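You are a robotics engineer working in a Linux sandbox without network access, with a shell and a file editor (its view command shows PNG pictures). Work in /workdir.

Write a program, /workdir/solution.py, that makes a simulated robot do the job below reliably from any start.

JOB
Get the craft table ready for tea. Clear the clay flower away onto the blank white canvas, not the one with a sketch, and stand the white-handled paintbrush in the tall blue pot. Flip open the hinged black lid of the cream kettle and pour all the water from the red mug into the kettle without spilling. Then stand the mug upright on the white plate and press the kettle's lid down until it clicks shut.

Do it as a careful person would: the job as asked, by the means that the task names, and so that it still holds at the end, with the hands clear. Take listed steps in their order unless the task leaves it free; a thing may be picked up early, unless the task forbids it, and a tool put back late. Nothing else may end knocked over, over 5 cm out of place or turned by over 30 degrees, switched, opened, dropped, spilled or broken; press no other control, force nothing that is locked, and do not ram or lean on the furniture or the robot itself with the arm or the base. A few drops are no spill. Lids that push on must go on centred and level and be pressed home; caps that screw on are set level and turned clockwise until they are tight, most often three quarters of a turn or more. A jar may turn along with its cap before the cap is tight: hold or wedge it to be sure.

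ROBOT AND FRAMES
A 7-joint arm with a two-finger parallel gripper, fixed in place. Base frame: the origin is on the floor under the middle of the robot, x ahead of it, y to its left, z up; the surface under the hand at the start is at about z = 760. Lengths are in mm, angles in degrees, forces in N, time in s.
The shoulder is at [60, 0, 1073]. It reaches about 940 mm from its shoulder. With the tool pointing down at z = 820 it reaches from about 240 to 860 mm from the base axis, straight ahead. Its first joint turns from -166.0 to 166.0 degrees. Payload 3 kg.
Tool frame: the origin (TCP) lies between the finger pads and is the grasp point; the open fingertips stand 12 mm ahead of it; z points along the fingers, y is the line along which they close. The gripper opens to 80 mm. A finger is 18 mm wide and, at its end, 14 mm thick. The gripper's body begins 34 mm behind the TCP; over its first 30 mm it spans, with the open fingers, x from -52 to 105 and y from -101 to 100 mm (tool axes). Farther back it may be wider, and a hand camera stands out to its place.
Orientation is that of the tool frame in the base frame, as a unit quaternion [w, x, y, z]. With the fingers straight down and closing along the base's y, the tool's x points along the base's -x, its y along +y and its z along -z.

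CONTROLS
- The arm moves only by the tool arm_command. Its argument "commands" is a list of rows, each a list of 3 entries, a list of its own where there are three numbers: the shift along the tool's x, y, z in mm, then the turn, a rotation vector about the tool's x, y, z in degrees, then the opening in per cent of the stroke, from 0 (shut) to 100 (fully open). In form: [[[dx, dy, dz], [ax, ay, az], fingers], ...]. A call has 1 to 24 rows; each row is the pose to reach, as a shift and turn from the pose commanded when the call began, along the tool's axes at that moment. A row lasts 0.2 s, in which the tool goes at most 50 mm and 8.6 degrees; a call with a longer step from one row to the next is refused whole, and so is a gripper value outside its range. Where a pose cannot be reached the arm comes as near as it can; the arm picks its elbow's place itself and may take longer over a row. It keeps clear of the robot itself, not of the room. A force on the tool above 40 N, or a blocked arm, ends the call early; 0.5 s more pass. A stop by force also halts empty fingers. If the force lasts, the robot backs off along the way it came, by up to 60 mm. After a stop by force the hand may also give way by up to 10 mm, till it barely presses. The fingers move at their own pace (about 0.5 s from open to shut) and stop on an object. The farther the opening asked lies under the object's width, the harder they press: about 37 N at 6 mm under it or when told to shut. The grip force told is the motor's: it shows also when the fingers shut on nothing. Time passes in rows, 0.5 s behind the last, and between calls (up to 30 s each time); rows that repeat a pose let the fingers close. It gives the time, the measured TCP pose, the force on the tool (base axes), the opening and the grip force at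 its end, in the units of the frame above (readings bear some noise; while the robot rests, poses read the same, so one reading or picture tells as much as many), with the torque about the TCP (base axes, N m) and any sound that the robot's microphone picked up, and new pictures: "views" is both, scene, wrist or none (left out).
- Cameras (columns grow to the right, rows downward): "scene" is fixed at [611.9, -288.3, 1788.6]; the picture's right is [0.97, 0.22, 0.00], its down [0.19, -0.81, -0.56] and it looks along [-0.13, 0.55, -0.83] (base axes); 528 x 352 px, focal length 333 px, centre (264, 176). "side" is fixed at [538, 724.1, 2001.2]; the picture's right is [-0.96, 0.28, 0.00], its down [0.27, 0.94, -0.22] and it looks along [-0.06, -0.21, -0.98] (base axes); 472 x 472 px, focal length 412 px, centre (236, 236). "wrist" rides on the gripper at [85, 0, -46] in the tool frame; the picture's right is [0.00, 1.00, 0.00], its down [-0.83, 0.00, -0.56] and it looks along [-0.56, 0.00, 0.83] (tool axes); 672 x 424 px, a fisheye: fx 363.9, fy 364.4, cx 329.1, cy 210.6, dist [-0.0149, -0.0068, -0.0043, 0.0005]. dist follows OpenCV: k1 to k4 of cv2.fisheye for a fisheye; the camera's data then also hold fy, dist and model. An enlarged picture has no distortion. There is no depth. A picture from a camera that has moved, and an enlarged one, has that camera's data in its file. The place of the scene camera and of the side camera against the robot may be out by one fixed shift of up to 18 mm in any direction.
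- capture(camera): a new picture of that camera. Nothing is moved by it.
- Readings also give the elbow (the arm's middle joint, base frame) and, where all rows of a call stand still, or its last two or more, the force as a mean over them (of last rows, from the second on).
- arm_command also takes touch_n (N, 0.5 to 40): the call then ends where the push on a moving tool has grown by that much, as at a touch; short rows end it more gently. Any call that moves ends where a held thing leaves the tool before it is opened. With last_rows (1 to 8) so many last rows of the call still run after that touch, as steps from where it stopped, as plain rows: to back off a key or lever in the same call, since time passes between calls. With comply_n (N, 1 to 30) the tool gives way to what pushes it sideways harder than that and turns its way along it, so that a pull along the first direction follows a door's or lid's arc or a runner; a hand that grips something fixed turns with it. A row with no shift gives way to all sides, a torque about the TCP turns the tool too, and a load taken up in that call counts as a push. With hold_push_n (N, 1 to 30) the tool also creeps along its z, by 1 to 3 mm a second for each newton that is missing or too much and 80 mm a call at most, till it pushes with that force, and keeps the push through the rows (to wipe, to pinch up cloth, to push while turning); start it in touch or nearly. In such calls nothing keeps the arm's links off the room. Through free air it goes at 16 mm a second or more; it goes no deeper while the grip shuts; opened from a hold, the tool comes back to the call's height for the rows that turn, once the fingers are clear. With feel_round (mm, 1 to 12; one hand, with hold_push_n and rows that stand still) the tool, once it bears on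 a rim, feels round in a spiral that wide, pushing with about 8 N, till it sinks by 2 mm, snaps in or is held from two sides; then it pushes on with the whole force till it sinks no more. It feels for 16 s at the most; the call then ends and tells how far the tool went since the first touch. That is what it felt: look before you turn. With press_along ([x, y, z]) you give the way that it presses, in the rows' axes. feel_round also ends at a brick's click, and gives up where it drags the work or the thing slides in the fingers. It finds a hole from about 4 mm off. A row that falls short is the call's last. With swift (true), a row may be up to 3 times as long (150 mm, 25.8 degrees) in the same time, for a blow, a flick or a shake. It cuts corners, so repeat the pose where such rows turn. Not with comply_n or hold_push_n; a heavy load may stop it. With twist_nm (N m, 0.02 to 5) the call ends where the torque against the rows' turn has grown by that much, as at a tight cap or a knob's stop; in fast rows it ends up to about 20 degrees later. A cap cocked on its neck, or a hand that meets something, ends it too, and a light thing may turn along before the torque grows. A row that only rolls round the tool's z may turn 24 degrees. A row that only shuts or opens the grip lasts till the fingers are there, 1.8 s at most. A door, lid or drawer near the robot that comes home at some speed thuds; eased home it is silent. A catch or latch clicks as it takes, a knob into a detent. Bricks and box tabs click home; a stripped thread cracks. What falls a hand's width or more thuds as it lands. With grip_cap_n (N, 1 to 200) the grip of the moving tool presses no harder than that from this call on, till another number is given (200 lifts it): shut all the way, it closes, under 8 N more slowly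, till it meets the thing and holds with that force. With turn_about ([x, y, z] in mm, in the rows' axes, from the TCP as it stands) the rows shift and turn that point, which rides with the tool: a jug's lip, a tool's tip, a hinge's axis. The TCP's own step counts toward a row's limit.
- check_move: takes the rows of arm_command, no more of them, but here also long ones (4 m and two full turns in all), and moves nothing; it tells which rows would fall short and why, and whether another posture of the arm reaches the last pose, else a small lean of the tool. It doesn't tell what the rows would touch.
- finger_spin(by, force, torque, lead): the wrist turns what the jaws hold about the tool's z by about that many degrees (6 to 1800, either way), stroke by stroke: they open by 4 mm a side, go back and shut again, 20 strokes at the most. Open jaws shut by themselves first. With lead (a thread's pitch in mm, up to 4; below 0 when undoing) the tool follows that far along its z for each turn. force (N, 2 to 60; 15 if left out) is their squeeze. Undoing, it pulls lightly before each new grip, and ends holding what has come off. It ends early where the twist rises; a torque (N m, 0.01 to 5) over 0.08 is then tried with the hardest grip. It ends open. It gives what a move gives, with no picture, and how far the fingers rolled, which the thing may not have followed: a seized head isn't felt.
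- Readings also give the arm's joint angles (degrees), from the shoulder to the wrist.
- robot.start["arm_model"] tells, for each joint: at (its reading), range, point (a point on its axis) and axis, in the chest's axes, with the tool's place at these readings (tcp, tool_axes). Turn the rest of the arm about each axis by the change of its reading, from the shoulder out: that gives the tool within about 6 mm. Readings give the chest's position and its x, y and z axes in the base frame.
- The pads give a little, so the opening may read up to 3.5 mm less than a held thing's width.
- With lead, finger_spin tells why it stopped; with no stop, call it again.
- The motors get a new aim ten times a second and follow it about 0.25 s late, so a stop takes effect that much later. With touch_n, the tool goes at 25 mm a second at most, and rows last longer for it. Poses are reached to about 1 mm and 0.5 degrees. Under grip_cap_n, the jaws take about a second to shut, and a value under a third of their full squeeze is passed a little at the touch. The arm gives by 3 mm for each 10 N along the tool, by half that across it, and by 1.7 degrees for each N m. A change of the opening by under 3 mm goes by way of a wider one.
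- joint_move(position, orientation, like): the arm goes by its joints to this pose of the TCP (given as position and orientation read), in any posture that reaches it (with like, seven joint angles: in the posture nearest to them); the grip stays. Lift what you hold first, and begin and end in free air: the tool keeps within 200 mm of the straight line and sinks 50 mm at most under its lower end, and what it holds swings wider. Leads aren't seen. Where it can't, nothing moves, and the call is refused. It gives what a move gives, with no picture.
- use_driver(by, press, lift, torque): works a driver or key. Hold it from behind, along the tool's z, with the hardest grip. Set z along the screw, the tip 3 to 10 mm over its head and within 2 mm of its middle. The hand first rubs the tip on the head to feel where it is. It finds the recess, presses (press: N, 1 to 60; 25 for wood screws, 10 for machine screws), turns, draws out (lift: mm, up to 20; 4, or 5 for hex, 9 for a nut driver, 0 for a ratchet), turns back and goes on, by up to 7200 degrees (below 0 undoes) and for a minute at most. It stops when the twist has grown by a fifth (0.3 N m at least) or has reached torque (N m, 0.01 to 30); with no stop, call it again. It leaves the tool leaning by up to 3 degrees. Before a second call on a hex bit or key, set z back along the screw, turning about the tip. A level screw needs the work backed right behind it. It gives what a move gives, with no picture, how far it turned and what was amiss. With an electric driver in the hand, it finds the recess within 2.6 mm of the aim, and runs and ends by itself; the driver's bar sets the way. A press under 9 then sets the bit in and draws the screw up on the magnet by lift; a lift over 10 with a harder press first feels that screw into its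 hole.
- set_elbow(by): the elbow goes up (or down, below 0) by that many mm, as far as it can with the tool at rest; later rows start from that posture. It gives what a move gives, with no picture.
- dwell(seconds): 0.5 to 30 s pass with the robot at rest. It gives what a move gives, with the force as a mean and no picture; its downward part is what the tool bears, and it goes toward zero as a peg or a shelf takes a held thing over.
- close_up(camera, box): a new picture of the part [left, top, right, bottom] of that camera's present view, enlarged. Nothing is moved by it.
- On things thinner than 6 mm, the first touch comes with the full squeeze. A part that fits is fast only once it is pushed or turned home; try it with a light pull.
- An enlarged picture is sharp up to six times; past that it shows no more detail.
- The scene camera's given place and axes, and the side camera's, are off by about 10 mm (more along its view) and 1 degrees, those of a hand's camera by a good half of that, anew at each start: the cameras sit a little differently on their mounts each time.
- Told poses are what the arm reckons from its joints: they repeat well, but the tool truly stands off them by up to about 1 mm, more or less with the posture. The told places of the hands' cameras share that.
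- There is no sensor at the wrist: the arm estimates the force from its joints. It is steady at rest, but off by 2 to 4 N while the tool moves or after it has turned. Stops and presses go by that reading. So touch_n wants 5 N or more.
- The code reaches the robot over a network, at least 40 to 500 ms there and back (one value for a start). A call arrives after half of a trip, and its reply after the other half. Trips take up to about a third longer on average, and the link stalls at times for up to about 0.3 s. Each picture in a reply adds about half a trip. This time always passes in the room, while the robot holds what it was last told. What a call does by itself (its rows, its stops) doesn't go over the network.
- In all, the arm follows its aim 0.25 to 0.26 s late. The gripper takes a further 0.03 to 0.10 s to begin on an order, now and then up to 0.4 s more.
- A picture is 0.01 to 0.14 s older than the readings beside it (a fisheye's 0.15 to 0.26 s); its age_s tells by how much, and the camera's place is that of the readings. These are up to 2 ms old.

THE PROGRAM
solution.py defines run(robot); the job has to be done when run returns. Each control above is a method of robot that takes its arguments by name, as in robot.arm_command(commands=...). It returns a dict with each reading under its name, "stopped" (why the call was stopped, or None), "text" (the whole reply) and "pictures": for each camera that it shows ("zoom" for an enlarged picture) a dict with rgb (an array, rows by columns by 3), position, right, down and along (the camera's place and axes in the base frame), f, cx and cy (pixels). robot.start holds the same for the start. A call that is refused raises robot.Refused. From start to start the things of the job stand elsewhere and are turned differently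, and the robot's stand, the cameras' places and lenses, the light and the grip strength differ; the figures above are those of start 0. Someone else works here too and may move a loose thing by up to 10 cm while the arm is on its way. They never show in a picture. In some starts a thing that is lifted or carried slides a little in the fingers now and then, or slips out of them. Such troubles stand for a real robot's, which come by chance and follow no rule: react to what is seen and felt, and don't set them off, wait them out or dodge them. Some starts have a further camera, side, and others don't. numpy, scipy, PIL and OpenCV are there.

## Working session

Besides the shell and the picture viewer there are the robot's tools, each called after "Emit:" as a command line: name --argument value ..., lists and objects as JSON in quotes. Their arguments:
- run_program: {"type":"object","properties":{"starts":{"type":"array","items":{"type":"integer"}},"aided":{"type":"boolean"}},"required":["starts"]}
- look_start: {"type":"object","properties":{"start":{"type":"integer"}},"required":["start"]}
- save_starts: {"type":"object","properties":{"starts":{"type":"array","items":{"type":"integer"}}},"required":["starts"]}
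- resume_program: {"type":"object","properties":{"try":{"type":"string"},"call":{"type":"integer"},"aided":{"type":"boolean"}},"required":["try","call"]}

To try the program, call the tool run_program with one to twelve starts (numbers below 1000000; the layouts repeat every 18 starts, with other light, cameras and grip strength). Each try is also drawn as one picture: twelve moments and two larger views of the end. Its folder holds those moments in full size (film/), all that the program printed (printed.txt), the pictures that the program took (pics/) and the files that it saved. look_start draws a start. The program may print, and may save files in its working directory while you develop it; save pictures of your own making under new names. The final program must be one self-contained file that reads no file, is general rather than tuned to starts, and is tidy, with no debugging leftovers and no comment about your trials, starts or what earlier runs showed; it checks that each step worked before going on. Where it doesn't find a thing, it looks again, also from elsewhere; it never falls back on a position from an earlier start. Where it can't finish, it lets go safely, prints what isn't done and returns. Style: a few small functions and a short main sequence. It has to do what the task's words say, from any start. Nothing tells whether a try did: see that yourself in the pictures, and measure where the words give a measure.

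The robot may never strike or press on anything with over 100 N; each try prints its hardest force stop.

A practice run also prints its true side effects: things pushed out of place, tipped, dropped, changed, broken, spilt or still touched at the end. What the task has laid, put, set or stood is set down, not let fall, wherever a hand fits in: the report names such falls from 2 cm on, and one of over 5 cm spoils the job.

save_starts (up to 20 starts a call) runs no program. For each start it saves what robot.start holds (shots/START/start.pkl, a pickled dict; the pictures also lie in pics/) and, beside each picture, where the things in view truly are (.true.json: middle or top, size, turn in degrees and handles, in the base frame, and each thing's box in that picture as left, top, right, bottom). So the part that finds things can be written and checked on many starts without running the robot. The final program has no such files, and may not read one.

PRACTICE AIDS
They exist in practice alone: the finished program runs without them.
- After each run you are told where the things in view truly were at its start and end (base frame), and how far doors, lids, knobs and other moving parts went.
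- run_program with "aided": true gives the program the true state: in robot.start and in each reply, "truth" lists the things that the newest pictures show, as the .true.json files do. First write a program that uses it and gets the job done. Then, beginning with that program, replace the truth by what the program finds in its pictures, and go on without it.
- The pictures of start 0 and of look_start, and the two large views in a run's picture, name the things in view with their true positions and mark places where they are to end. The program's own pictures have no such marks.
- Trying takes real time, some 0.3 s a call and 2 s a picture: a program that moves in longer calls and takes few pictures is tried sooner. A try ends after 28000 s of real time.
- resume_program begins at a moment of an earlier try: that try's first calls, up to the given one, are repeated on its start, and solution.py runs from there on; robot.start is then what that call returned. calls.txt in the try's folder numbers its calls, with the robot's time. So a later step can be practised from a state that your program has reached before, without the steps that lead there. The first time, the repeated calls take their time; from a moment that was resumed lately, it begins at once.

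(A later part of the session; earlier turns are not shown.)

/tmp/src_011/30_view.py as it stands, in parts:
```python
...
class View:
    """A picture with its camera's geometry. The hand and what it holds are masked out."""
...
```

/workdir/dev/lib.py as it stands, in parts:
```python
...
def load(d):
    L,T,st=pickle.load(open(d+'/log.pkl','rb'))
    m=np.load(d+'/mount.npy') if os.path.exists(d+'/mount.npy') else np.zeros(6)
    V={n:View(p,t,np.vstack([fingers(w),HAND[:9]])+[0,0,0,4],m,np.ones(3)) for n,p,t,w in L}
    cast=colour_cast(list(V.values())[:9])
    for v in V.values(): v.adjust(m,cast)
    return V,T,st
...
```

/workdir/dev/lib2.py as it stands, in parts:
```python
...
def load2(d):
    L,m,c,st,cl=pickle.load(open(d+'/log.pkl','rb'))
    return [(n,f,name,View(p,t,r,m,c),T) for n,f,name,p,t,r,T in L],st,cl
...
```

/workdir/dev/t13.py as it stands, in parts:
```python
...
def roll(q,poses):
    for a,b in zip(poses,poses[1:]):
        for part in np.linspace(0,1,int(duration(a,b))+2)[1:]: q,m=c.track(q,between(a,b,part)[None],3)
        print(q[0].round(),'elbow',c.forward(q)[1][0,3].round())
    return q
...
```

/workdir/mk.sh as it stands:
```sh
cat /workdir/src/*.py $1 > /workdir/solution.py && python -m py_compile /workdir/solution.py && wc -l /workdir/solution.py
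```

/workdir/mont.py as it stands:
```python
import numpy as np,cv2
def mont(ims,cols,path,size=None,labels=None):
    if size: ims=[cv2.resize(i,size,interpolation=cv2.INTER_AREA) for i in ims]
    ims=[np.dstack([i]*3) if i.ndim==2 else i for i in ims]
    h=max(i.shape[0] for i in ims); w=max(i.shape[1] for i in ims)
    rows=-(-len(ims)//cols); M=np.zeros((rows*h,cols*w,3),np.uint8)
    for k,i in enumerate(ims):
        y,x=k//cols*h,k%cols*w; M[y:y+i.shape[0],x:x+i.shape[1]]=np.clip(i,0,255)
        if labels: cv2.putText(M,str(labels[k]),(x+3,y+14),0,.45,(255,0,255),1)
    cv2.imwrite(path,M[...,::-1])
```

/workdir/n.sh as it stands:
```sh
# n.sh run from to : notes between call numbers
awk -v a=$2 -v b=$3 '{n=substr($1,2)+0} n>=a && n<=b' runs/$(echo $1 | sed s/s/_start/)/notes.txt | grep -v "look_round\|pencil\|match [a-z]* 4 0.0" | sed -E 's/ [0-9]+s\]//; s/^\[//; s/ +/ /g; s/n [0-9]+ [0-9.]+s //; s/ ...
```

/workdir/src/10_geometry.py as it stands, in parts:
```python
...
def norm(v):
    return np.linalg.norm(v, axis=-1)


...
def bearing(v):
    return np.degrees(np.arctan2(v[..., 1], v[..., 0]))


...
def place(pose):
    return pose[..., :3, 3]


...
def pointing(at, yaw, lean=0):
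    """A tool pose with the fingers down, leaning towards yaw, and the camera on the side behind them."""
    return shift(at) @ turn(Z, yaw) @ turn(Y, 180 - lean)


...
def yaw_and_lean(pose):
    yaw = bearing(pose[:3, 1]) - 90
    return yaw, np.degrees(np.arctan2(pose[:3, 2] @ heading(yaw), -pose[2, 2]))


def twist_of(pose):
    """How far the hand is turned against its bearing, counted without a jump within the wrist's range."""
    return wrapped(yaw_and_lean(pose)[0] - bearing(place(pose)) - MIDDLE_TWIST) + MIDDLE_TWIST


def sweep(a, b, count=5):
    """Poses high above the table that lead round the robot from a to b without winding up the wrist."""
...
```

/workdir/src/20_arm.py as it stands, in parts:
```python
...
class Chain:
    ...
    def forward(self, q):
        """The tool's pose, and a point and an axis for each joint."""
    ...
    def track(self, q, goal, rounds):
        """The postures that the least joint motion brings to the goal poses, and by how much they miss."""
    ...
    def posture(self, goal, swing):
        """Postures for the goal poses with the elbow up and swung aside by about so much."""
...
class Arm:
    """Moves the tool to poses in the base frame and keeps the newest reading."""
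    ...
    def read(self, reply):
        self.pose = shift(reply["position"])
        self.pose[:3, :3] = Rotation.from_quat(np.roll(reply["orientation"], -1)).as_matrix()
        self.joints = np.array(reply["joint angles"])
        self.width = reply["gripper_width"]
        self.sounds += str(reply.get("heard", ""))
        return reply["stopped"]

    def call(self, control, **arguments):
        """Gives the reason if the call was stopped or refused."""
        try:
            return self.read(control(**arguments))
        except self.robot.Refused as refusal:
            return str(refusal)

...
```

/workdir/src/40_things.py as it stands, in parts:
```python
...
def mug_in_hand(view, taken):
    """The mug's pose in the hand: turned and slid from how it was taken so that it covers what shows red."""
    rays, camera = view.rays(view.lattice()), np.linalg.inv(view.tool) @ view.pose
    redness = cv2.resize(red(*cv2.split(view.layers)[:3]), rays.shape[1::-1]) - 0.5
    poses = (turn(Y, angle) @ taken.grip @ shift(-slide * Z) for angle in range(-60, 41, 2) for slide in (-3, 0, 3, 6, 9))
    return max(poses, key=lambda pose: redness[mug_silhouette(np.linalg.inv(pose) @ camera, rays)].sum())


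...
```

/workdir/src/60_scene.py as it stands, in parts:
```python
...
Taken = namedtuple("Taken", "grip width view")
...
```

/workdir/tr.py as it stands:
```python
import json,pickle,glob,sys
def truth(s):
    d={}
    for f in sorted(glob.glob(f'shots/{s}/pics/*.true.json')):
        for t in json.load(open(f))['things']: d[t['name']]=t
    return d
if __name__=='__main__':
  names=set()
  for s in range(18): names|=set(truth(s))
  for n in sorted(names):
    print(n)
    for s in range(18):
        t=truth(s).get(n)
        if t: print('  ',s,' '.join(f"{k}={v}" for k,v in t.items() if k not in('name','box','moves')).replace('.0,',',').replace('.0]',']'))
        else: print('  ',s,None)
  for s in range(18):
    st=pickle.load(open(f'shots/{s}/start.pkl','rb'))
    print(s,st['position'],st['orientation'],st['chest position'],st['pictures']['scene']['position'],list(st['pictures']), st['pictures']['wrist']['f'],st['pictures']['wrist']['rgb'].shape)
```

```bash
cd /workdir && python - <<'E'
import pickle,numpy as np
np.set_printoptions(precision=0,suppress=True,linewidth=200)
J=pickle.load(open('runs/018_start64/joints.pkl','rb'))
for n,name,k,o,h in J:
    if 163<=n<=180 or 204<=n<=209: print(n,name[:5],np.array(o['position']),np.array(o['joint angles']),'el',np.array(o['elbow']),np.round(k['like']) if 'like' in k else '')
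E
grep -c REFUSED runs/01[5-8]*/notes.txt | grep -v ":0"; grep -h "blocked" runs/01[3-8]*/notes.txt | cut -c1-150 | head -20; sed -n 164,172p runs/018_start64/calls.txt | cut -c1-250; ls runs/018_start64/film | head -30; cat dev/mock.py; cat mock.sh
```

```text
164 arm_c [556. 157. 830.] [-111.  -29.  134.  135.   30.   23. -141.] el [ 187.  170. 1322.] 
165 arm_c [573. 143. 964.] [ -87.  -14.  104.  134.    8.   37. -130.] el [ 135.   98. 1375.] 
166 set_e [573. 143. 964.] [ -94.   -9.  111.  134.    0.   37. -124.] el [ 143.   73. 1380.] 
167 arm_c [ 573.  145. 1210.] [ -95.   19.  122.  109.  -26.   78. -109.] el [ 125.  -67. 1386.] 
169 arm_c [ 596.   56. 1210.] [-115.   20.  131.  115.  -25.   67.  -32.] el [  91.  -81. 1388.] 
170 arm_c [ 620.  -31. 1210.] [-133.   15.  138.  115.  -24.   61.   44.] el [  85.  -55. 1394.] 
171 arm_c [ 857.  -45. 1041.] [-150.  -49.  131.   70.   30.   56.   16.] el [ 330.   82. 1238.] 
172 dwell [ 857.  -45. 1041.] [-150.  -49.  131.   70.   30.   56.   16.] el [ 330.   82. 1238.] 
174 arm_c [985. -33. 986.] [-156.  -85.  112.   43.   28.   20.   47.] el [ 381.   58. 1070.] 
175 dwell [985. -33. 986.] [-156.  -85.  112.   44.   28.   20.   47.] el [ 381.   58. 1070.] 
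177 arm_c [981. -33. 951.] [-156.  -88.  112.   44.   29.   18.   49.] el [ 380.   60. 1054.] 
178 arm_c [981. -35. 949.] [-156.  -88.  111.   44.   29.   17.   50.] el [ 380.   59. 1052.] 
179 arm_c [985. -32. 987.] [-156.  -85.  112.   43.   29.   20.   46.] el [ 381.   59. 1069.] 
180 arm_c [ 857.  -43. 1041.] [-149.  -51.  128.   70.   34.   57.   15.] el [ 331.   87. 1233.] 
205 arm_c [980. -33. 940.] [-156.  -89.  110.   44.   29.   17.   51.] el [ 380.   60. 1047.] 
206 arm_c [976. -26. 873.] [-159.  -97.  107.   37.   28.   18.   58.] el [ 378.   39. 1012.] 
207 arm_c [976. -26. 873.] [-159.  -97.  107.   37.   28.   18.   58.] el [ 378.   39. 1012.] 
208 arm_c [920.   8. 953.] [-137.  -79.  115.   76.   33.    6.   42.] el [ 342.  164. 1097.] 
209 arm_c [ 620.    5. 1210.] [-69. -49.  70. 140.  31.   6.  18.] el [  55.  231. 1303.] 
runs/018_start64/notes.txt:3
[177 287s]    arm {'touch_n': 6} z 950.9 w 5.9 F [0.7, -2.1, 0.0] stopped in row 10: the arm was blocked (upper arm on something outside 
[178 288s]    arm {'touch_n': 8} z 949.2 w 5.9 F [-0.2, 0.3, 0.1] stopped in row 3: the arm was blocked (upper arm on something outside) 
[191 313s]    arm {'touch_n': 6} z 943.8 w 5.9 F [0.7, -0.4, -1.6] stopped in row 11: the arm was blocked (upper arm on something outside 
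[192 315s]    arm {'touch_n': 8} z 932.3 w 5.9 F [0.4, 0.4, 1.6] stopped in row 7: the arm was blocked (upper arm on something outside) 
[205 340s]    arm {'touch_n': 6} z 940.5 w 5.9 F [0.1, 2.2, -3.8] stopped in row 12: the arm was blocked (upper arm on something outside 
164 257.9 s arm_command
165 260.0 s arm_command
166 261.1 s set_elbow
167 264.8 s arm_command
168 269.4 s arm_command
169 273.9 s arm_command
170 276.8 s arm_command
171 277.9 s dwell
172 278.1 s capture
00_0s.png
01_22s.png
02_74s.png
03_97s.png
04_122s.png
05_172s.png
06_215s.png
07_308s.png
08_383s.png
09_476s.png
10_652s.png
11_713s.png
# kinematic stand-in for the robot: checks the planning on all layouts
exec(open('/workdir/dev/lib2.py').read())
from tr import truth
class Mock:
    class Refused(Exception): pass
    def __init__(s,st):
        s.start=st; s.c=Chain(st); s.q=np.array([st['joint angles']]); s.w=80; s.pose=s.c.forward(s.q)[0][0]
    def reply(s,stopped=None):
        s.pose=s.c.forward(s.q)[0][0]
        return {'position':place(s.pose),'orientation':np.roll(Rotation.from_matrix(s.pose[:3,:3]).as_quat(),1),'joint angles':s.q[0],'gripper_width':s.w,'stopped':stopped}
    def arm_command(s,commands,**k):
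        for d,r,o in commands:
            s.q,m=s.c.track(s.q,(s.pose@shift(d)@turn(r,1))[None],3)
        s.w=o*.8 if o else s.grip
        return s.reply()
    def joint_move(s,position,orientation,like): s.q=np.array([like]); return s.reply()
    def set_elbow(s,by):
        for _ in range(60):
            c=np.vstack([s.c.track(s.q+d*np.array([2,0,-2,0,0,0,0])+e*np.array([0,0,0,0,2,0,0]),s.pose[None],3)[0] for d,e in((0,0),(1,0),(-1,0),(0,1),(0,-1))])
            t,p,_=s.c.forward(c); k=np.argmax(p[:,3,2]-10*np.maximum(0,apart(t,s.pose)[0]-.1))
            if k==0: break
            s.q=c[[k]]
        return s.reply()
    def dwell(s,**k): pass
def play(n,verbose):
    st=pickle.load(open(f'/workdir/shots/{n}/start.pkl','rb')); T=truth(n); CL={}
    for f in sorted(glob.glob('/workdir/cache/run/*.pkl')):
        if int(f.split('s')[-1][:-4])%18==n:
            _,cl,T2=pickle.load(open(f,'rb')); CL.update({k:v for k,v in cl.items() if len(v)}); T={**T2,**T}
    R=Mock(st); out=[]; G=globals(); lid=[True]
    def stock(w):
        "stock"
        for t in w.things: t.pose=true_pose(T,t.name) if t.name!='pot' or 'brush pot' in T else shift(POTS[n])
    def examine(w,t): w.look_round(t); c=CL.get(t.name,t.clutter); t.clutter=c[np.all([norm((c-place(o.pose))[:,:2])>r for o,r in((w.pot,30),(w.plate,100),(w.canvas,80))],0)]; return [1]
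    def feel(a,goal,force=7):
        f=sys._getframe(1); name=f.f_code.co_name
        if name=='pick_up': R.grip={'flower':73,'brush':6,'mug':5.5}[f.f_locals['thing'].name]; a.move(raised(goal,3)); return False
        if name=='take_knob': R.grip=23; a.move(goal); lid[0]=not lid[0]; a.sounds='click'; return False
        if name=='set_down': a.move(f.f_locals['pose'])
        return True
    def reh(chain,q,ways,*a):
        r=rehearse0(chain,q,ways,*a); f=sys._getframe(1); L=f.f_locals; c=L['costs'].copy(); b=np.argmin(c+r); p=ways[b,-1]; y,l=yaw_and_lean(p)
        while f.f_code.co_name in('plan','go','approach','prospect'): f=f.f_back
        fn=f.f_code.co_name
        if (r[b]>verbose and fn not in('take_mug','take_brush')) or fn in sys.argv: out.append('%s:%s c%.0f+%.0f t%.0f l%.0f z%.0f'%(fn[:4],L['target'].name[:3],c[b],r[b],twist_of(p),l,p[2,3])+(' sw%d'%L['swings'][b] if 'swings' in L and L['swings'][b] else '')+(' s%+d'%np.sign(-L['hold'].grip[1,3]) if fn=='pour_water' else ''))
        G['LAST'][fn,L['target'].name]=(chain,q,ways,a,c,r,b)
        return r
    Workplace.take_stock=stock; Workplace.examine=examine; Workplace.snap=lambda w:None; Arm.feel=feel
    G.update(LAST={},rehearse=reh,glance=lambda v,t,*a:t.pose,lid_shut=lambda *a:lid[0],brush_in_pot=lambda v,p:('stand_brush','pot') in LAST,mug_in_hand=lambda v,g:g.grip,brush_in_hand=lambda v,g:g.grip)
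    if 'only' in sys.argv:
        w=Workplace(R); stock(w); [attempt(G[s],w) for s in sys.argv[sys.argv.index('only')+1:]]; print(n,' | '.join(out),flush=True); return
    run(R); print(n,' | '.join(out),flush=True)
req=require; rehearse0=rehearse; POTS={5:(971,33,760)}
if sys.argv[0].endswith('mock.py'):
    for n in eval(sys.argv[1]): play(n,float(sys.argv[2]))
export OMP_NUM_THREADS=1 OPENBLAS_NUM_THREADS=1
(python dev/mock.py "range(9)" "$@" > /tmp/a.txt 2>&1 &  python dev/mock.py "range(9,18)" "$@" > /tmp/b.txt 2>&1; wait); cat /tmp/a.txt /tmp/b.txt | uniq | sed "s/Setback while trying to/S/" | cut -c1-260 | head -40
```

View /workdir/runs/018_start64/film.png

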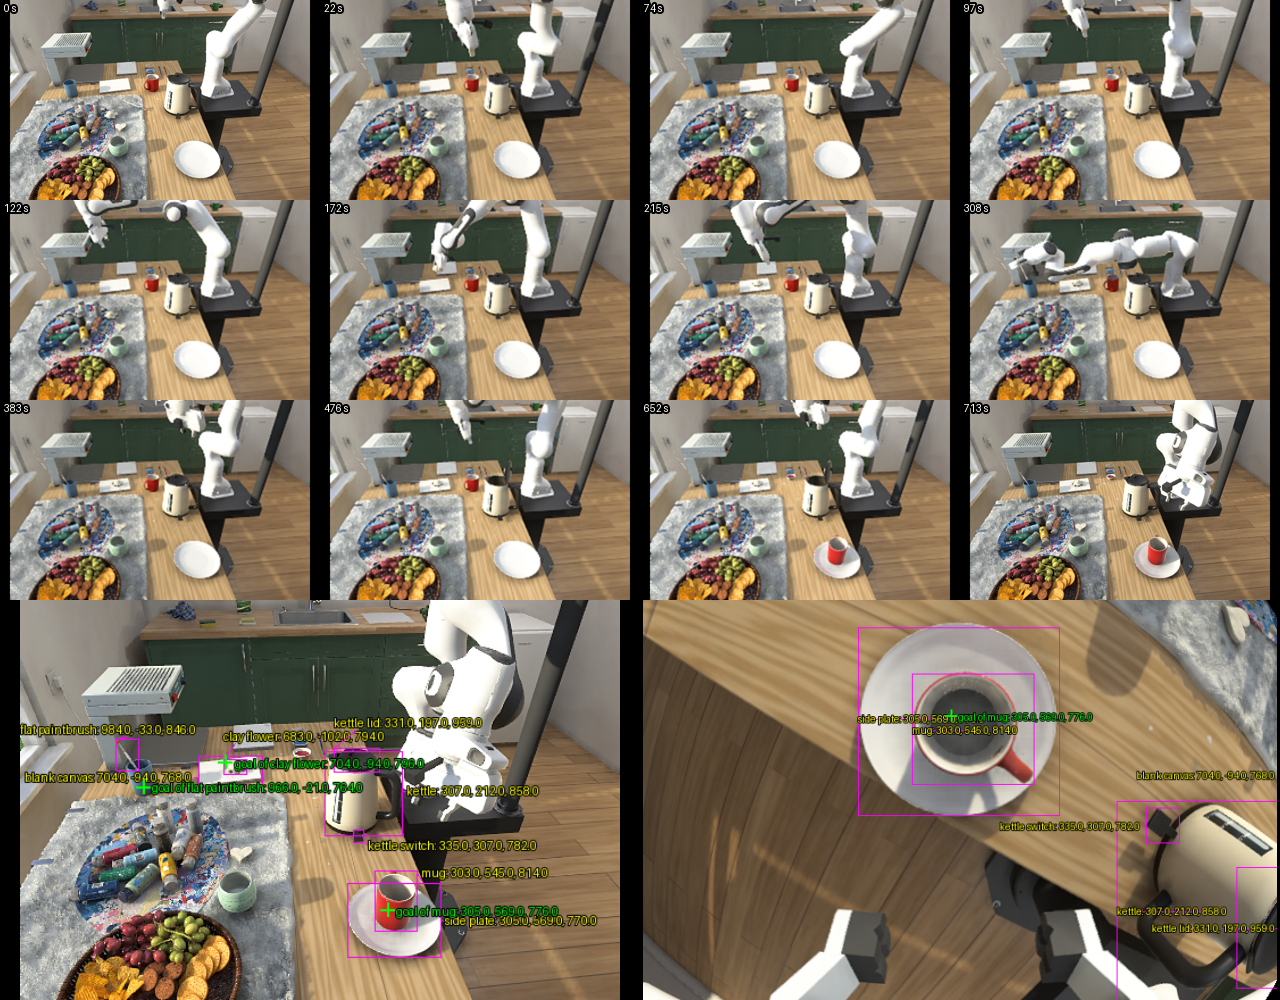

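```bash
cd /workdir && export OMP_NUM_THREADS=1 OPENBLAS_NUM_THREADS=1; python - <<'E'
import pickle,numpy as np,glob
np.set_printoptions(precision=0,suppress=True,linewidth=200)
D=[];Q=[]
for f in sorted(glob.glob('runs/01[578]*/joints.pkl')):
    J=pickle.load(open(f,'rb')); m=0
    for n,name,k,o,h in J:
        if 'like' in k:
            d=np.abs(np.array(k['like'])-o['joint angles']).max(); D.append(d)
            if d>12: print(f[5:16],n,np.array(k['like']),np.array(o['joint angles']))
        if abs(o['joint angles'][2])>abs(m): m=o['joint angles'][2]; mn=n
    Q.append((f[14:16],mn,int(m)))
print(len(D),np.percentile(D,[50,90,99,100]));print(Q)
E
cat > dev/exp1.py <<'E'

def run(robot):
    np.set_printoptions(precision=0,suppress=True,linewidth=200)
    arm=Arm(robot); print(arm.joints,place(arm.pose),twist_of(arm.pose),yaw_and_lean(arm.pose))
    goal=pointing((620,-31,1210),bearing(np.array([620,-31.]))-28,20)
    def jm(goal,like):
        quaternion = np.roll(Rotation.from_matrix(goal[:3, :3]).as_quat(), 1)
        t=arm.chain.forward(np.linspace(arm.joints,like,9))[0]
        r=arm.call(robot.joint_move, position=place(goal).tolist(), orientation=quaternion.tolist(),like=like.tolist())
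        print('like',like,'->',r,arm.joints,'\n   z',t[:,2,3],'x',t[:,0,3],'y',t[:,1,3]); return r
    p=arm.chain.posture(goal[None],-35)[0]
    if jm(goal,p):
        half=sweep(arm.pose,goal,3)[1]
        jm(half,arm.chain.track(((arm.joints+p)/2)[None],half[None],10)[0][0])
        jm(goal,p)
E
sh mk.sh dev/exp1.py
```

```text
015_start48 215 [ 57.   4.  -0.  89.   2. 107.   5.] [ 43.   4.  15.  89.   1. 107.   6.]
017_start63 256 [ 14.  -1.  -0.  97.   0. 104.   1.] [ 32.  -1. -18.  97.   0. 104.   1.]
018_start56 255 [ 25.   1.  -0.  94.   1. 105.   2.] [ 38.   1. -13.  94.   1. 105.   2.]
018_start56 306 [ 24.   1.  -0.  95.   1. 105.   2.] [ 37.   1. -13.  95.   1. 104.   2.]
018_start59 364 [  77.   -2.    0.  106.  -15.   62. -134.] [  62.   -2.   16.  106.  -14.   62. -134.]
018_start65 213 [ 36.  -2.   0. 101.  -0.  76.   2.] [ 23.  -2.  14. 100.   0.  76.   1.]
018_start65 403 [  74.   -3.    0.  107.  -15.   62. -134.] [  60.   -3.   13.  107.  -14.   62. -135.]
018_start67 363 [  80.   -2.    0.  105.  -15.   62. -134.] [  59.   -2.   20.  105.  -14.   62. -134.]
018_start68 375 [  77.   -2.    0.  106.  -15.   62. -134.] [  62.   -3.   16.  106.  -14.   62. -134.]
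869 [ 1.  5. 12. 21.]
[('37', 173, -155), ('39', 174, -121), ('40', 159, -144), ('41', 295, 40), ('42', 275, 100), ('43', 290, 95), ('44', 173, -144), ('48', 309, 87), ('49', 282, 87), ('51', 182, -139), ('52', 158, 49), ('53', 164, -52), ('54', 283, 39), ('63', 296, 73), ('55', 385, 34), ('56', 177, -138), ('58', 163, -135), ('59', 296, 42), ('61', 296, 95), ('64', 159, 144), ('65', 316, 137), ('66', 294, 64), ('67', 294, 44), ('68', 179, -144), ('69', 279, -147), ('71', 177, -138)]
1328 /workdir/solution.py
```

Emit:
resume_program --try "018_start64" --call 167

```text
start 64: the program ran to its end; ended at 265 s after 3 calls; force stops 0; side effects: brush flat is still touched; picture: runs/019_start64/film.png
truly, at the start (base frame, mm): clay flower middle [699.0, 231.0, 789.0], turned -180.0 degrees; blank canvas middle [704.0, -94.0, 768.0], turned 7.0 degrees; flat paintbrush middle [569.0, 147.0, 772.0], turned 142.0 degrees; brush pot top [966.0, -21.0, 764.0], turned -172.0 degrees; kettle lid middle [317.0, 185.0, 959.0], turned to -0.0 degrees (shut 0.0, open 82.0); mug middle [462.0, -25.0, 807.0], turned 33.0 degrees; kettle middle [295.0, 203.0, 858.0], turned 141.0 degrees; side plate middle [305.0, 569.0, 770.0], turned 171.0 degrees
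truly, at the end (base frame, mm): clay flower middle [683.0, -102.0, 794.0], turned -150.0 degrees; blank canvas middle [704.0, -94.0, 768.0], turned 7.0 degrees; flat paintbrush middle [583.0, 136.0, 1197.0], turned 142.0 degrees; brush pot top [966.0, -21.0, 764.0], turned -172.0 degrees; kettle lid middle [317.0, 185.0, 959.0], turned to -0.0 degrees (shut 0.0, open 82.0); mug middle [462.0, -25.0, 807.0], turned 33.0 degrees; kettle middle [295.0, 203.0, 858.0], turned 141.0 degrees; side plate middle [305.0, 569.0, 770.0], turned 171.0 degrees; silver bottle flip lid middle [771.0, 220.0, 872.0], turned to -0.0 degrees (shut 0.0, open 150.0); paint cap middle [771.0, 220.0, 861.0], turned -180.0 degrees; ivory bottle flip lid middle [847.0, 212.0, 872.0], turned to -0.0 degrees (shut 0.0, open 150.0); paint cap middle [848.0, 212.0, 861.0], turned -180.0 degrees
truly, parts that move: kettle lid turns from 0 (shut) to 82 (open) degrees: -0 at the start, -0 to -0 on the way, -0 at the end; kettle switch turns from 0 (shut) to 14 (open) degrees: -0 at the start, -0 to -0 on the way, -0 at the end; silver bottle flip lid turns from 0 (shut) to 150 (open) degrees: -0 at the start, -0 to -0 on the way, -0 at the end; ivory bottle flip lid turns from 0 (shut) to 150 (open) degrees: -0 at the start, -0 to -0 on the way, -0 at the end; stone taupe bottle flip lid turns from 0 (shut) to 150 (open) degrees: -0 at the start, -0 to -0 on the way, -0 at the end; dryer switch turns from -10 (shut) to 10 (open) degrees: -10 at the start, -10 to -10 on the way, -10 at the end; dryer heat dial turns from -50 (shut) to 50 (open) degrees: -50 at the start, -50 to -50 on the way, -50 at the end
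[ -95.   19.  122.  109.  -26.   78. -109.] [ 573.  144. 1210.] 127.91567896636673 (np.float64(-217.94923503090337), np.float64(-10.266257131673285))
like [-37. -13.  34. 116.  -2.  57.  28.] -> it found no way there; nothing moved [ -95.   19.  122.  109.  -26.   78. -109.] 
   z [1210. 1166. 1133. 1113. 1107. 1115. 1137. 1169. 1210.] x [572. 587. 598. 607. 615. 621. 625. 625. 620.] y [145. 135. 120. 100.  76.  51.  24.  -3. -31.]
like [-63. -12.  62. 104.  15.  79. -59.] -> it found no way there; nothing moved [ -95.   19.  122.  109.  -26.   78. -109.] 
   z [1210. 1181. 1161. 1148. 1143. 1147. 1160. 1181. 1210.] x [572. 579. 584. 589. 593. 597. 600. 602. 602.] y [145. 137. 127. 116. 103.  91.  79.  69.  59.]
like [-37. -13.  34. 116.  -2.  57.  28.] -> it found no way there; nothing moved [ -95.   19.  122.  109.  -26.   78. -109.] 
   z [1210. 1166. 1133. 1113. 1107. 1115. 1137. 1169. 1210.] x [572. 587. 598. 607. 615. 621. 625. 625. 620.] y [145. 135. 120. 100.  76.  51.  24.  -3. -31.]
```

```bash
cd /workdir && f(){ sh n.sh $1 $2 $3 | grep -vE "match [a-z]* 4|take_mug|take_brush"; }; grep -n SETBACK runs/018_start55/notes.txt runs/018_start66/notes.txt; echo 55; f 018s55 140 215; echo 66; f 018s66 280 345; echo 56; f 018s56 280 345
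```

```text
runs/018_start55/notes.txt:57:[160 284s] SETBACK the fingers missed the brush
runs/018_start66/notes.txt:115:[300 468s] SETBACK the mug turned in the fingers and was not tipped far enough
55
150 plan brush pick_up pref 0.9 effort 0.6 twist -130 lean -30 sw 0 [585. 328. 781.]
155 match brush 1 0.357 err(1.4,-2.2,0|0.2)
156 TRUTH flat paintbrush [587,343,772] -101 -> [574,404,772] -95 tilt 0 
157 TRUTH flat paintbrush [574,404,772] -95 -> [572,410,772] -95 tilt 0 
158 arm {touch_n: 6} z 786.8 w 32.5 F [-0.8,0.5,-0.4] row 11: touch 
160 TRUTH flat paintbrush [574,410,772] -97 -> [561,409,772] -80 tilt 0 
160 arm {grip_cap_n: 200} z 787.9 w 0 F [0.3,0.1,-1.9] 
160 SETBACK the fingers missed the brush
161 TRUTH flat paintbrush [561,409,772] -80 -> [567,410,772] -88 tilt 0 
179 potted False
196 plan brush pick_up pref 0.9 effort 0.1 twist -123 lean -30 sw 0 [568. 394. 781.]
201 match brush 1 0.439 err(2.4,-0.4,0|0.3)
204 arm {touch_n: 6} z 783.2 w 32.1 F [0.5,-0.7,1.1] row 14: touch 
206 arm {grip_cap_n: 200} z 783.8 w 6.1 F [0.3,0.4,-0.2] 
209 INHAND brush [ 7.8 0.2 17.7] tilt 0 z 817 w 6.1
211 plan pot stand_brush pref 0.9 effort 0 twist -43 lean 52 sw 0 [ 612. 97. 1210.]
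66
281 arm {grip_cap_n: 200} z 835.2 w 5.8 F [0.3,-0.9,-0.2] 
284 INHAND mug [ 24.9 -42.7 21.3] tilt 2 z 857 w 5.8
286 plan kettle pour_water pref 4.2 effort 7.9 twist -8 lean -92 sw - [ 267. 421. 1125.]
292 mug in hand turned 4; tilt est 4 true 1
292 match kettle 1 0.108 err(1.1,0.1,0|-0.4)
295 INHAND mug [ 15.5 -43.1 26.5] tilt 56 z 1111 w 5.2
300 mug in hand turned 18; tilt est 96 true 94
300 SETBACK the mug turned in the fingers and was not tipped far enough
302 INHAND mug [ 18.1 -42.5 26.2] tilt 15 z 1094 w 4.9
304 plan kettle pour_water pref 4.2 effort 27.5 twist -28 lean -110 sw - [ 271. 432. 1126.]
309 mug in hand turned 20; tilt est 2 true 2
309 match kettle 1 0.125 err(0.3,0.1,0|0)
317 mug in hand turned 20; tilt est 112 true 111
318 INHAND mug [ 15.7 -43.2 26.3] tilt 92 z 1139 w 5.2
320 ===== pour_water True
321 plan plate put_on pref 4.2 effort 4.5 twist 165 lean 4 sw 70 [470. 670. 838.]
326 mug in hand turned 22; tilt est 4 true 4
326 match plate 1 0.628 err(0.2,2.4,0|0)
330 arm {touch_n: 6} z 841.2 w 4.9 F [0.6,0.7,-1.9] row 14: touch 
336 match mug 1 0.143 err(-0.7,-0.5,3|3.5)
336 match plate 1 0.361 err(0.2,3.2,0|0)
336 ===== stand_mug True
56
282 INHAND mug [36.8 28.6 67.3] tilt 11 z 815 w 0.0
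283 INHAND mug [44.9 22.1 70.8] tilt 0 z 807 w 0.0
283 arm {} z 890.7 w 0 F [0.4,-0.2,-0.9] row 2: the held thing left the tool 
320 plan mug pick_up pref 5.2 effort 2.9 twist 69 lean 30 sw 0 [393. 215. 843.]
325 match mug 1 0.398 err(0.3,0,0|0.4)
330 arm {grip_cap_n: 200} z 840.4 w 6.3 F [1.8,0.7,-1.2] 
333 INHAND mug [ 29.8 -30.8 21.7] tilt 2 z 856 w 6.1
335 plan kettle pour_water pref 4.2 effort 0 twist 85 lean -84 sw - [ 373. 378. 1123.]
340 mug in hand turned 4; tilt est 4 true 1
340 match kettle 1 0.133 err(3.7,0.2,0|-2.3)
```

```bash
cd /workdir && python - <<'E'
import re,glob,numpy as np,pickle
for f in sorted(glob.glob('runs/*/notes.txt')):
    for l in open(f):
        m=re.search(r'TRUTH (.*?) (\[.*?\]) (\S+) -> (\[.*?\])',l)
        if m and 'kettle lid' not in l and 'switch' not in l:
            a,b=np.array(eval(m[2])),np.array(eval(m[4]))
            if np.linalg.norm((a-b)[:2])>22 and abs(a[2]-b[2])<6: print(f[5:16],l.strip()[:120])
np.set_printoptions(precision=0,suppress=True,linewidth=200)
for n,name,k,o,h in pickle.load(open('runs/018_start55/joints.pkl','rb')):
    if 150<=n<=161: print(n,name[:5],o['time'],np.array(o['position']),len(k.get('commands',[])))
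E
ls runs | wc -l; python - <<'E'
import glob,re
n=0;s=0
for f in sorted(glob.glob('/workdir/runs/01[3-8]*/notes.txt')):
    t=open(f).read(); n+=1
    print(f[14:25],t.count('INHAND'),t.count('left the tool'),end=' | ')
E
```

```text
007_start0/ [22 25s]    TRUTH paint cap [821.0, 270.0, 861.0] 180.0 -> [898.0, 262.0, 861.0] 180.0 tilt 0
007_start0/ [23 26s]    TRUTH paint cap [898.0, 262.0, 861.0] 180.0 -> [821.0, 270.0, 861.0] 180.0 tilt 0
009_start0/ [349 477s]    TRUTH mug [333.0, 2.0, 1142.0] -143.0 -> [292.0, 149.0, 1142.0] -139.0 tilt 3
009_start0/ [353 480s]    TRUTH mug [288.0, 145.0, 1137.0] -138.0 -> [251.0, 183.0, 1138.0] -138.0 tilt 3
009_start0/ [362 489s]    TRUTH mug [286.0, 94.0, 1148.0] -139.0 -> [313.0, 104.0, 1148.0] -139.0 tilt 3
009_start0/ [367 494s]    TRUTH mug [292.0, 147.0, 1137.0] -138.0 -> [254.0, 185.0, 1137.0] -139.0 tilt 3
009_start0/ [376 503s]    TRUTH mug [290.0, 96.0, 1147.0] -139.0 -> [312.0, 104.0, 1147.0] -139.0 tilt 3
009_start0/ [388 541s]    TRUTH mug [435.0, 296.0, 1142.0] -139.0 -> [243.0, 519.0, 1143.0] -167.0 tilt 3
009_start0/ [389 546s]    TRUTH mug [243.0, 519.0, 1143.0] -167.0 -> [-8.0, 644.0, 1141.0] 164.0 tilt 3
009_start0/ [393 550s]    TRUTH mug [-5.0, 689.0, 1109.0] 163.0 -> [-55.0, 676.0, 1109.0] 164.0 tilt 3
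009_start0/ [403 563s]    TRUTH mug [34.0, 637.0, 1142.0] 164.0 -> [160.0, 632.0, 1142.0] 137.0 tilt 3
010_start1/ [320 478s]    TRUTH grape [715.0, 749.0, 806.0] 180.0 -> [718.0, 716.0, 807.0] 180.0 tilt 0
010_start10 [161 291s]    TRUTH kettle [296.0, 203.0, 858.0] 142.0 -> [249.0, 266.0, 862.0] 161.0 tilt 42
010_start10 [162 296s]    TRUTH kettle [249.0, 266.0, 862.0] 161.0 -> [315.0, 222.0, 858.0] 154.0 tilt 0
010_start16 [534 718s]    TRUTH grape [819.0, 623.0, 823.0] -180.0 -> [775.0, 642.0, 822.0] -180.0 tilt 0
010_start16 [535 718s]    TRUTH grape [819.0, 623.0, 823.0] -180.0 -> [775.0, 642.0, 822.0] -180.0 tilt 0
010_start16 [536 720s]    TRUTH grape [819.0, 623.0, 823.0] -180.0 -> [775.0, 642.0, 822.0] -180.0 tilt 0
010_start4/ [186 285s]    TRUTH flat paintbrush [958.0, 4.0, 857.0] 84.0 -> [960.0, 30.0, 854.0] 86.0 tilt 103
010_start7/ [501 728s]    TRUTH grape [714.0, 599.0, 806.0] -180.0 -> [717.0, 567.0, 807.0] -180.0 tilt 0
010_start7/ [502 729s]    TRUTH grape [714.0, 599.0, 806.0] -180.0 -> [717.0, 567.0, 807.0] -180.0 tilt 0
010_start7/ [510 736s]    TRUTH grape [717.0, 567.0, 807.0] -180.0 -> [714.0, 599.0, 806.0] -180.0 tilt 0
010_start7/ [511 737s]    TRUTH grape [717.0, 567.0, 807.0] -180.0 -> [714.0, 599.0, 806.0] -180.0 tilt 0
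010_start7/ [512 737s]    TRUTH grape [717.0, 567.0, 807.0] -180.0 -> [714.0, 599.0, 806.0] -180.0 tilt 0
010_start7/ [513 740s]    TRUTH grape [717.0, 567.0, 807.0] -180.0 -> [714.0, 599.0, 806.0] -180.0 tilt 0
011_start29 [295 464s]    TRUTH kettle [358.0, 560.0, 858.0] -4.0 -> [391.0, 590.0, 860.0] -68.0 tilt 4
011_start29 [300 472s]    TRUTH kettle [395.0, 589.0, 859.0] -78.0 -> [351.0, 592.0, 858.0] -28.0 tilt 0
015_start42 [171 269s]    TRUTH flat paintbrush [925.0, 96.0, 857.0] 82.0 -> [898.0, 92.0, 854.0] -171.0 tilt 104
018_start55 [156 277s]    TRUTH flat paintbrush [587.0, 343.0, 772.0] -101.0 -> [574.0, 404.0, 772.0] -95.0 tilt 0
150 set_e 263.8 [ 608.  306. 1082.] 0
151 arm_c 266.0 [ 554.  279. 1210.] 6
152 joint 269.7 [ 558.  272. 1210.] 0
153 arm_c 272.5 [577. 282. 953.] 10
154 dwell 273.9 [577. 282. 952.] 0
156 arm_c 277.0 [584. 318. 828.] 9
157 arm_c 278.7 [586. 327. 804.] 4
158 arm_c 281.7 [586. 327. 787.] 13
159 arm_c 283.0 [585. 328. 788.] 2
160 arm_c 284.4 [585. 327. 788.] 2
161 arm_c 285.8 [585. 327. 788.] 2
81
013_start46 3 0 | 013_start47 4 0 | 014_start38 4 0 | 014_start46 3 0 | 015_start37 7 1 | 015_start39 7 0 | 015_start40 8 0 | 015_start41 3 0 | 015_start42 4 0 | 015_start43 3 0 | 015_start44 3 0 | 015_start48 3 0 | 015_start49 4 0 | 015_start51 5 0 | 015_start52 3 0 | 015_start53 6 0 | 017_start54 3 0 | 017_start63 3 0 | 018_start55 3 0 | 018_start56 5 1 | 018_start58 3 0 | 018_start59 3 0 | 018_start61 3 0 | 018_start64 10 0 | 018_start65 3 0 | 018_start66 6 0 | 018_start67 3 0 | 018_start68 5 0 | 018_start69 9 2 | 018_start71 6 0 | 
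```

```bash
cd /workdir && export OMP_NUM_THREADS=1 OPENBLAS_NUM_THREADS=1; cat dev/lib2.py | head -30; cat dev/sub.py; cat > dev/t41.py <<'E'
exec(open('/workdir/dev/lib2.py').read())
for r in sys.argv[1:]:
    log,mount,cast,start,cl=pickle.load(open(r+'/log.pkl','rb')); J=pickle.load(open(r+'/joints.pkl','rb'))
    out=[];taken=None
    for n,fn,th,pic,tool,riding,T in log:
        h=[j[4] for j in J if j[0]==n-1][0]
        if h and h[0]=='mug':
            v=View(pic,tool,riding,mount,cast)
            if fn=='lift': taken=Taken(h[1],6,v)
            g=mug_in_hand(v,taken); a=Rotation.from_matrix((g@np.linalg.inv(taken.grip))[:3,:3]).as_rotvec(degrees=True)[1]
            out.append('%s%+.0f(%.0f/%s)'%('L' if fn=='lift' else '',a,np.degrees(np.arccos(min(1,(tool@g)[2,2]))),T['mug']['tilt']))
    print(r[-2:],*out)
E
python dev/t41.py runs/01[78]_start*
```

```text
exec(open('/workdir/dev/lib.py').read())
def load2(d):
    L,m,c,st,cl=pickle.load(open(d+'/log.pkl','rb'))
    return [(n,f,name,View(p,t,r,m,c),T) for n,f,name,p,t,r,T in L],st,cl
def draw(v,pts,im,c):
    u,w=v.pixels(*pts.T)
    for a,b in zip(u,w): cv2.circle(im,(int(round(a)),int(round(b))),1,c,-1)
def groups(L):
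    G=[]; i=0
    while i<len(L):
        k=4 if L[i][1]=='look_round' else 1
        if L[i][1]!='survey' and i+k<=len(L): G.append((L[i+k-1][0],L[i][2],[l[3] for l in L[i:i+k]],L[i+k-1][4]))
        i+=k
    return G
def cached(name,pat='*'):
    for f in sorted(glob.glob(f'/workdir/cache/{name}/{pat}.pkl')):
        g,m,c,T=pickle.load(open(f,'rb')); yield f.split('/')[-1][:-4],[View(*x,m,c) for x in g],T
def cue_values(vs,th,pose,step=.8):
    out=[]; yaw=bearing(pose[:3,0]); cells=int(th.size/step)+4
    for cue in th.cues:
        v,sh=evidence(vs,cue.test,place(pose)+cue.points[0,2]*Z,cells,step); o=np.rint(carried(turn(Z,yaw),cue.points)[:,:2]/step).astype(int); i=(o+cells)@(1,2*cells+1)
        out.append((v[i]@np.exp(-1j*cue.order*np.radians(cue.normals+yaw))).real/max(sh[i].sum(),.3*len(i)))
    return np.array(out)
def crop(v,p,r,size=200):
    u,w=(float(a) for a in v.pixels(*p)); k=r*v.focal[0]/norm(p-place(v.pose))
    return cv2.warpAffine(v.rgb,np.array([[2*k/size,0,u-k],[0,2*k/size,w-k]]),(size,size),flags=cv2.WARP_INVERSE_MAP|cv2.INTER_LINEAR)
def aimed(v,p):
    u,w=v.pixels(*p); return 30<u<640 and 20<w<330 and norm(p-place(v.pose))<520
def sub(f,a,b):
    f={'g':'10_geometry','a':'20_arm','v':'30_view','t':'40_things','p':'50_plan','w':'60_scene','s':'70_steps'}.get(f,f)
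    if '/' not in f: f='/workdir/src/'+f+'.py'
    s=open(f).read(); assert s.count(a)==1,(f,a[:80],s.count(a)); open(f,'w').write(s.replace(a,b))
def between_marks(f,a,b,new):
    p='/workdir/src/'+{'g':'10_geometry','a':'20_arm','v':'30_view','t':'40_things','p':'50_plan','w':'60_scene','s':'70_steps'}[f]+'.py'
    s=open(p).read(); i=s.index(a); j=s.index(b,i) if b else len(s); open(p,'w').write(s[:i]+new+s[j:])Traceback (most recent call last):
  File "/workdir/dev/t41.py", line 10, in <module>
    g=mug_in_hand(v,taken); a=Rotation.from_matrix((g@np.linalg.inv(taken.grip))[:3,:3]).as_rotvec(degrees=True)[1]
  File "/workdir/src/40_things.py", line 269, in mug_in_hand
    return max(poses, key=lambda pose: redness[mug_silhouette(np.linalg.inv(pose) @ camera, rays)].sum())
  File "/workdir/src/40_things.py", line 268, in <genexpr>
    poses = (turn(Y, angle) @ taken.grip @ shift(-slide * Z) for angle in range(-60, 41, 2) for slide in (-3, 0, 3, 6, 9))
                              ^^^^^^^^^^
AttributeError: 'NoneType' object has no attribute 'grip'
```

```bash
cd /workdir && export OMP_NUM_THREADS=1 OPENBLAS_NUM_THREADS=1; sed -i 's/if j\[0\]==n-1\]\[0\]/if j[0]>=n+(1 if fn=="lift" else -1)][0]/' dev/t41.py; python dev/t41.py runs/01[78]_start*
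```

```text
54 L-4(4/0) -6(6/2) -4(110/113) -6(6/2)
63 L-4(4/0) -4(4/2) -4(110/113) -4(4/2)
55 L+0(0/0) +0(0/1) -2(112/114) +0(0/1)
56 L-2(2/0) L-4(4/0) -4(4/1) -6(108/113) -4(4/2)
58 L-4(4/0) -4(4/1) -4(110/114) -4(4/1)
59 L-4(4/0) -4(4/1) -4(110/114) -4(4/1)
61 L-6(6/0) -4(4/1) -6(108/114) -6(6/1)
64 L-0(0/0) -8(8/4) -14(6/1) -14(108/110) -18(10/6) -18(0/4)
65 L-0(0/0) -4(4/1) -2(112/114) -4(4/1)
66 L-2(2/0) -4(4/1) -18(96/94) -20(2/2) -20(112/111) -22(4/4)
67 L-2(2/0) -4(4/1) -4(110/114) -4(4/1)
68 L-4(4/0) -2(2/3) -4(110/112) -12(12/8) -8(4/5)
69 L-2(2/0) -4(4/3) -4(110/111) -12(12/8) -12(0/4)
71 L-2(2/0) -2(2/2) -4(110/112) -10(10/8) -10(0/2)
```

```bash
cd /workdir && export OMP_NUM_THREADS=1 OPENBLAS_NUM_THREADS=1; cat > dev/t42.py <<'E'
exec(open('/workdir/dev/lib2.py').read())
ims=[];lab=[]
for r in sys.argv[1:]:
    L,st,cl=load2(r); J=pickle.load(open(r+'/joints.pkl','rb')); got=[]
    for n,fn,th,v,T in L:
        h=[j[4] for j in J if j[0]>=n-1][0]
        if h and h[0]=='brush' and fn=='look_past_load': got.append((v,n))
    ims.append(got[-1][0].rgb); lab.append(r[-2:]+':%d'%got[-1][1])
mont(ims,3,'v/a.png',(448,283),lab)
E
grep -n "def mont" -A8 dev/lib.py; python dev/t42.py runs/018_start{55,58,59,61,65,71}
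```

```text
(no output)
```

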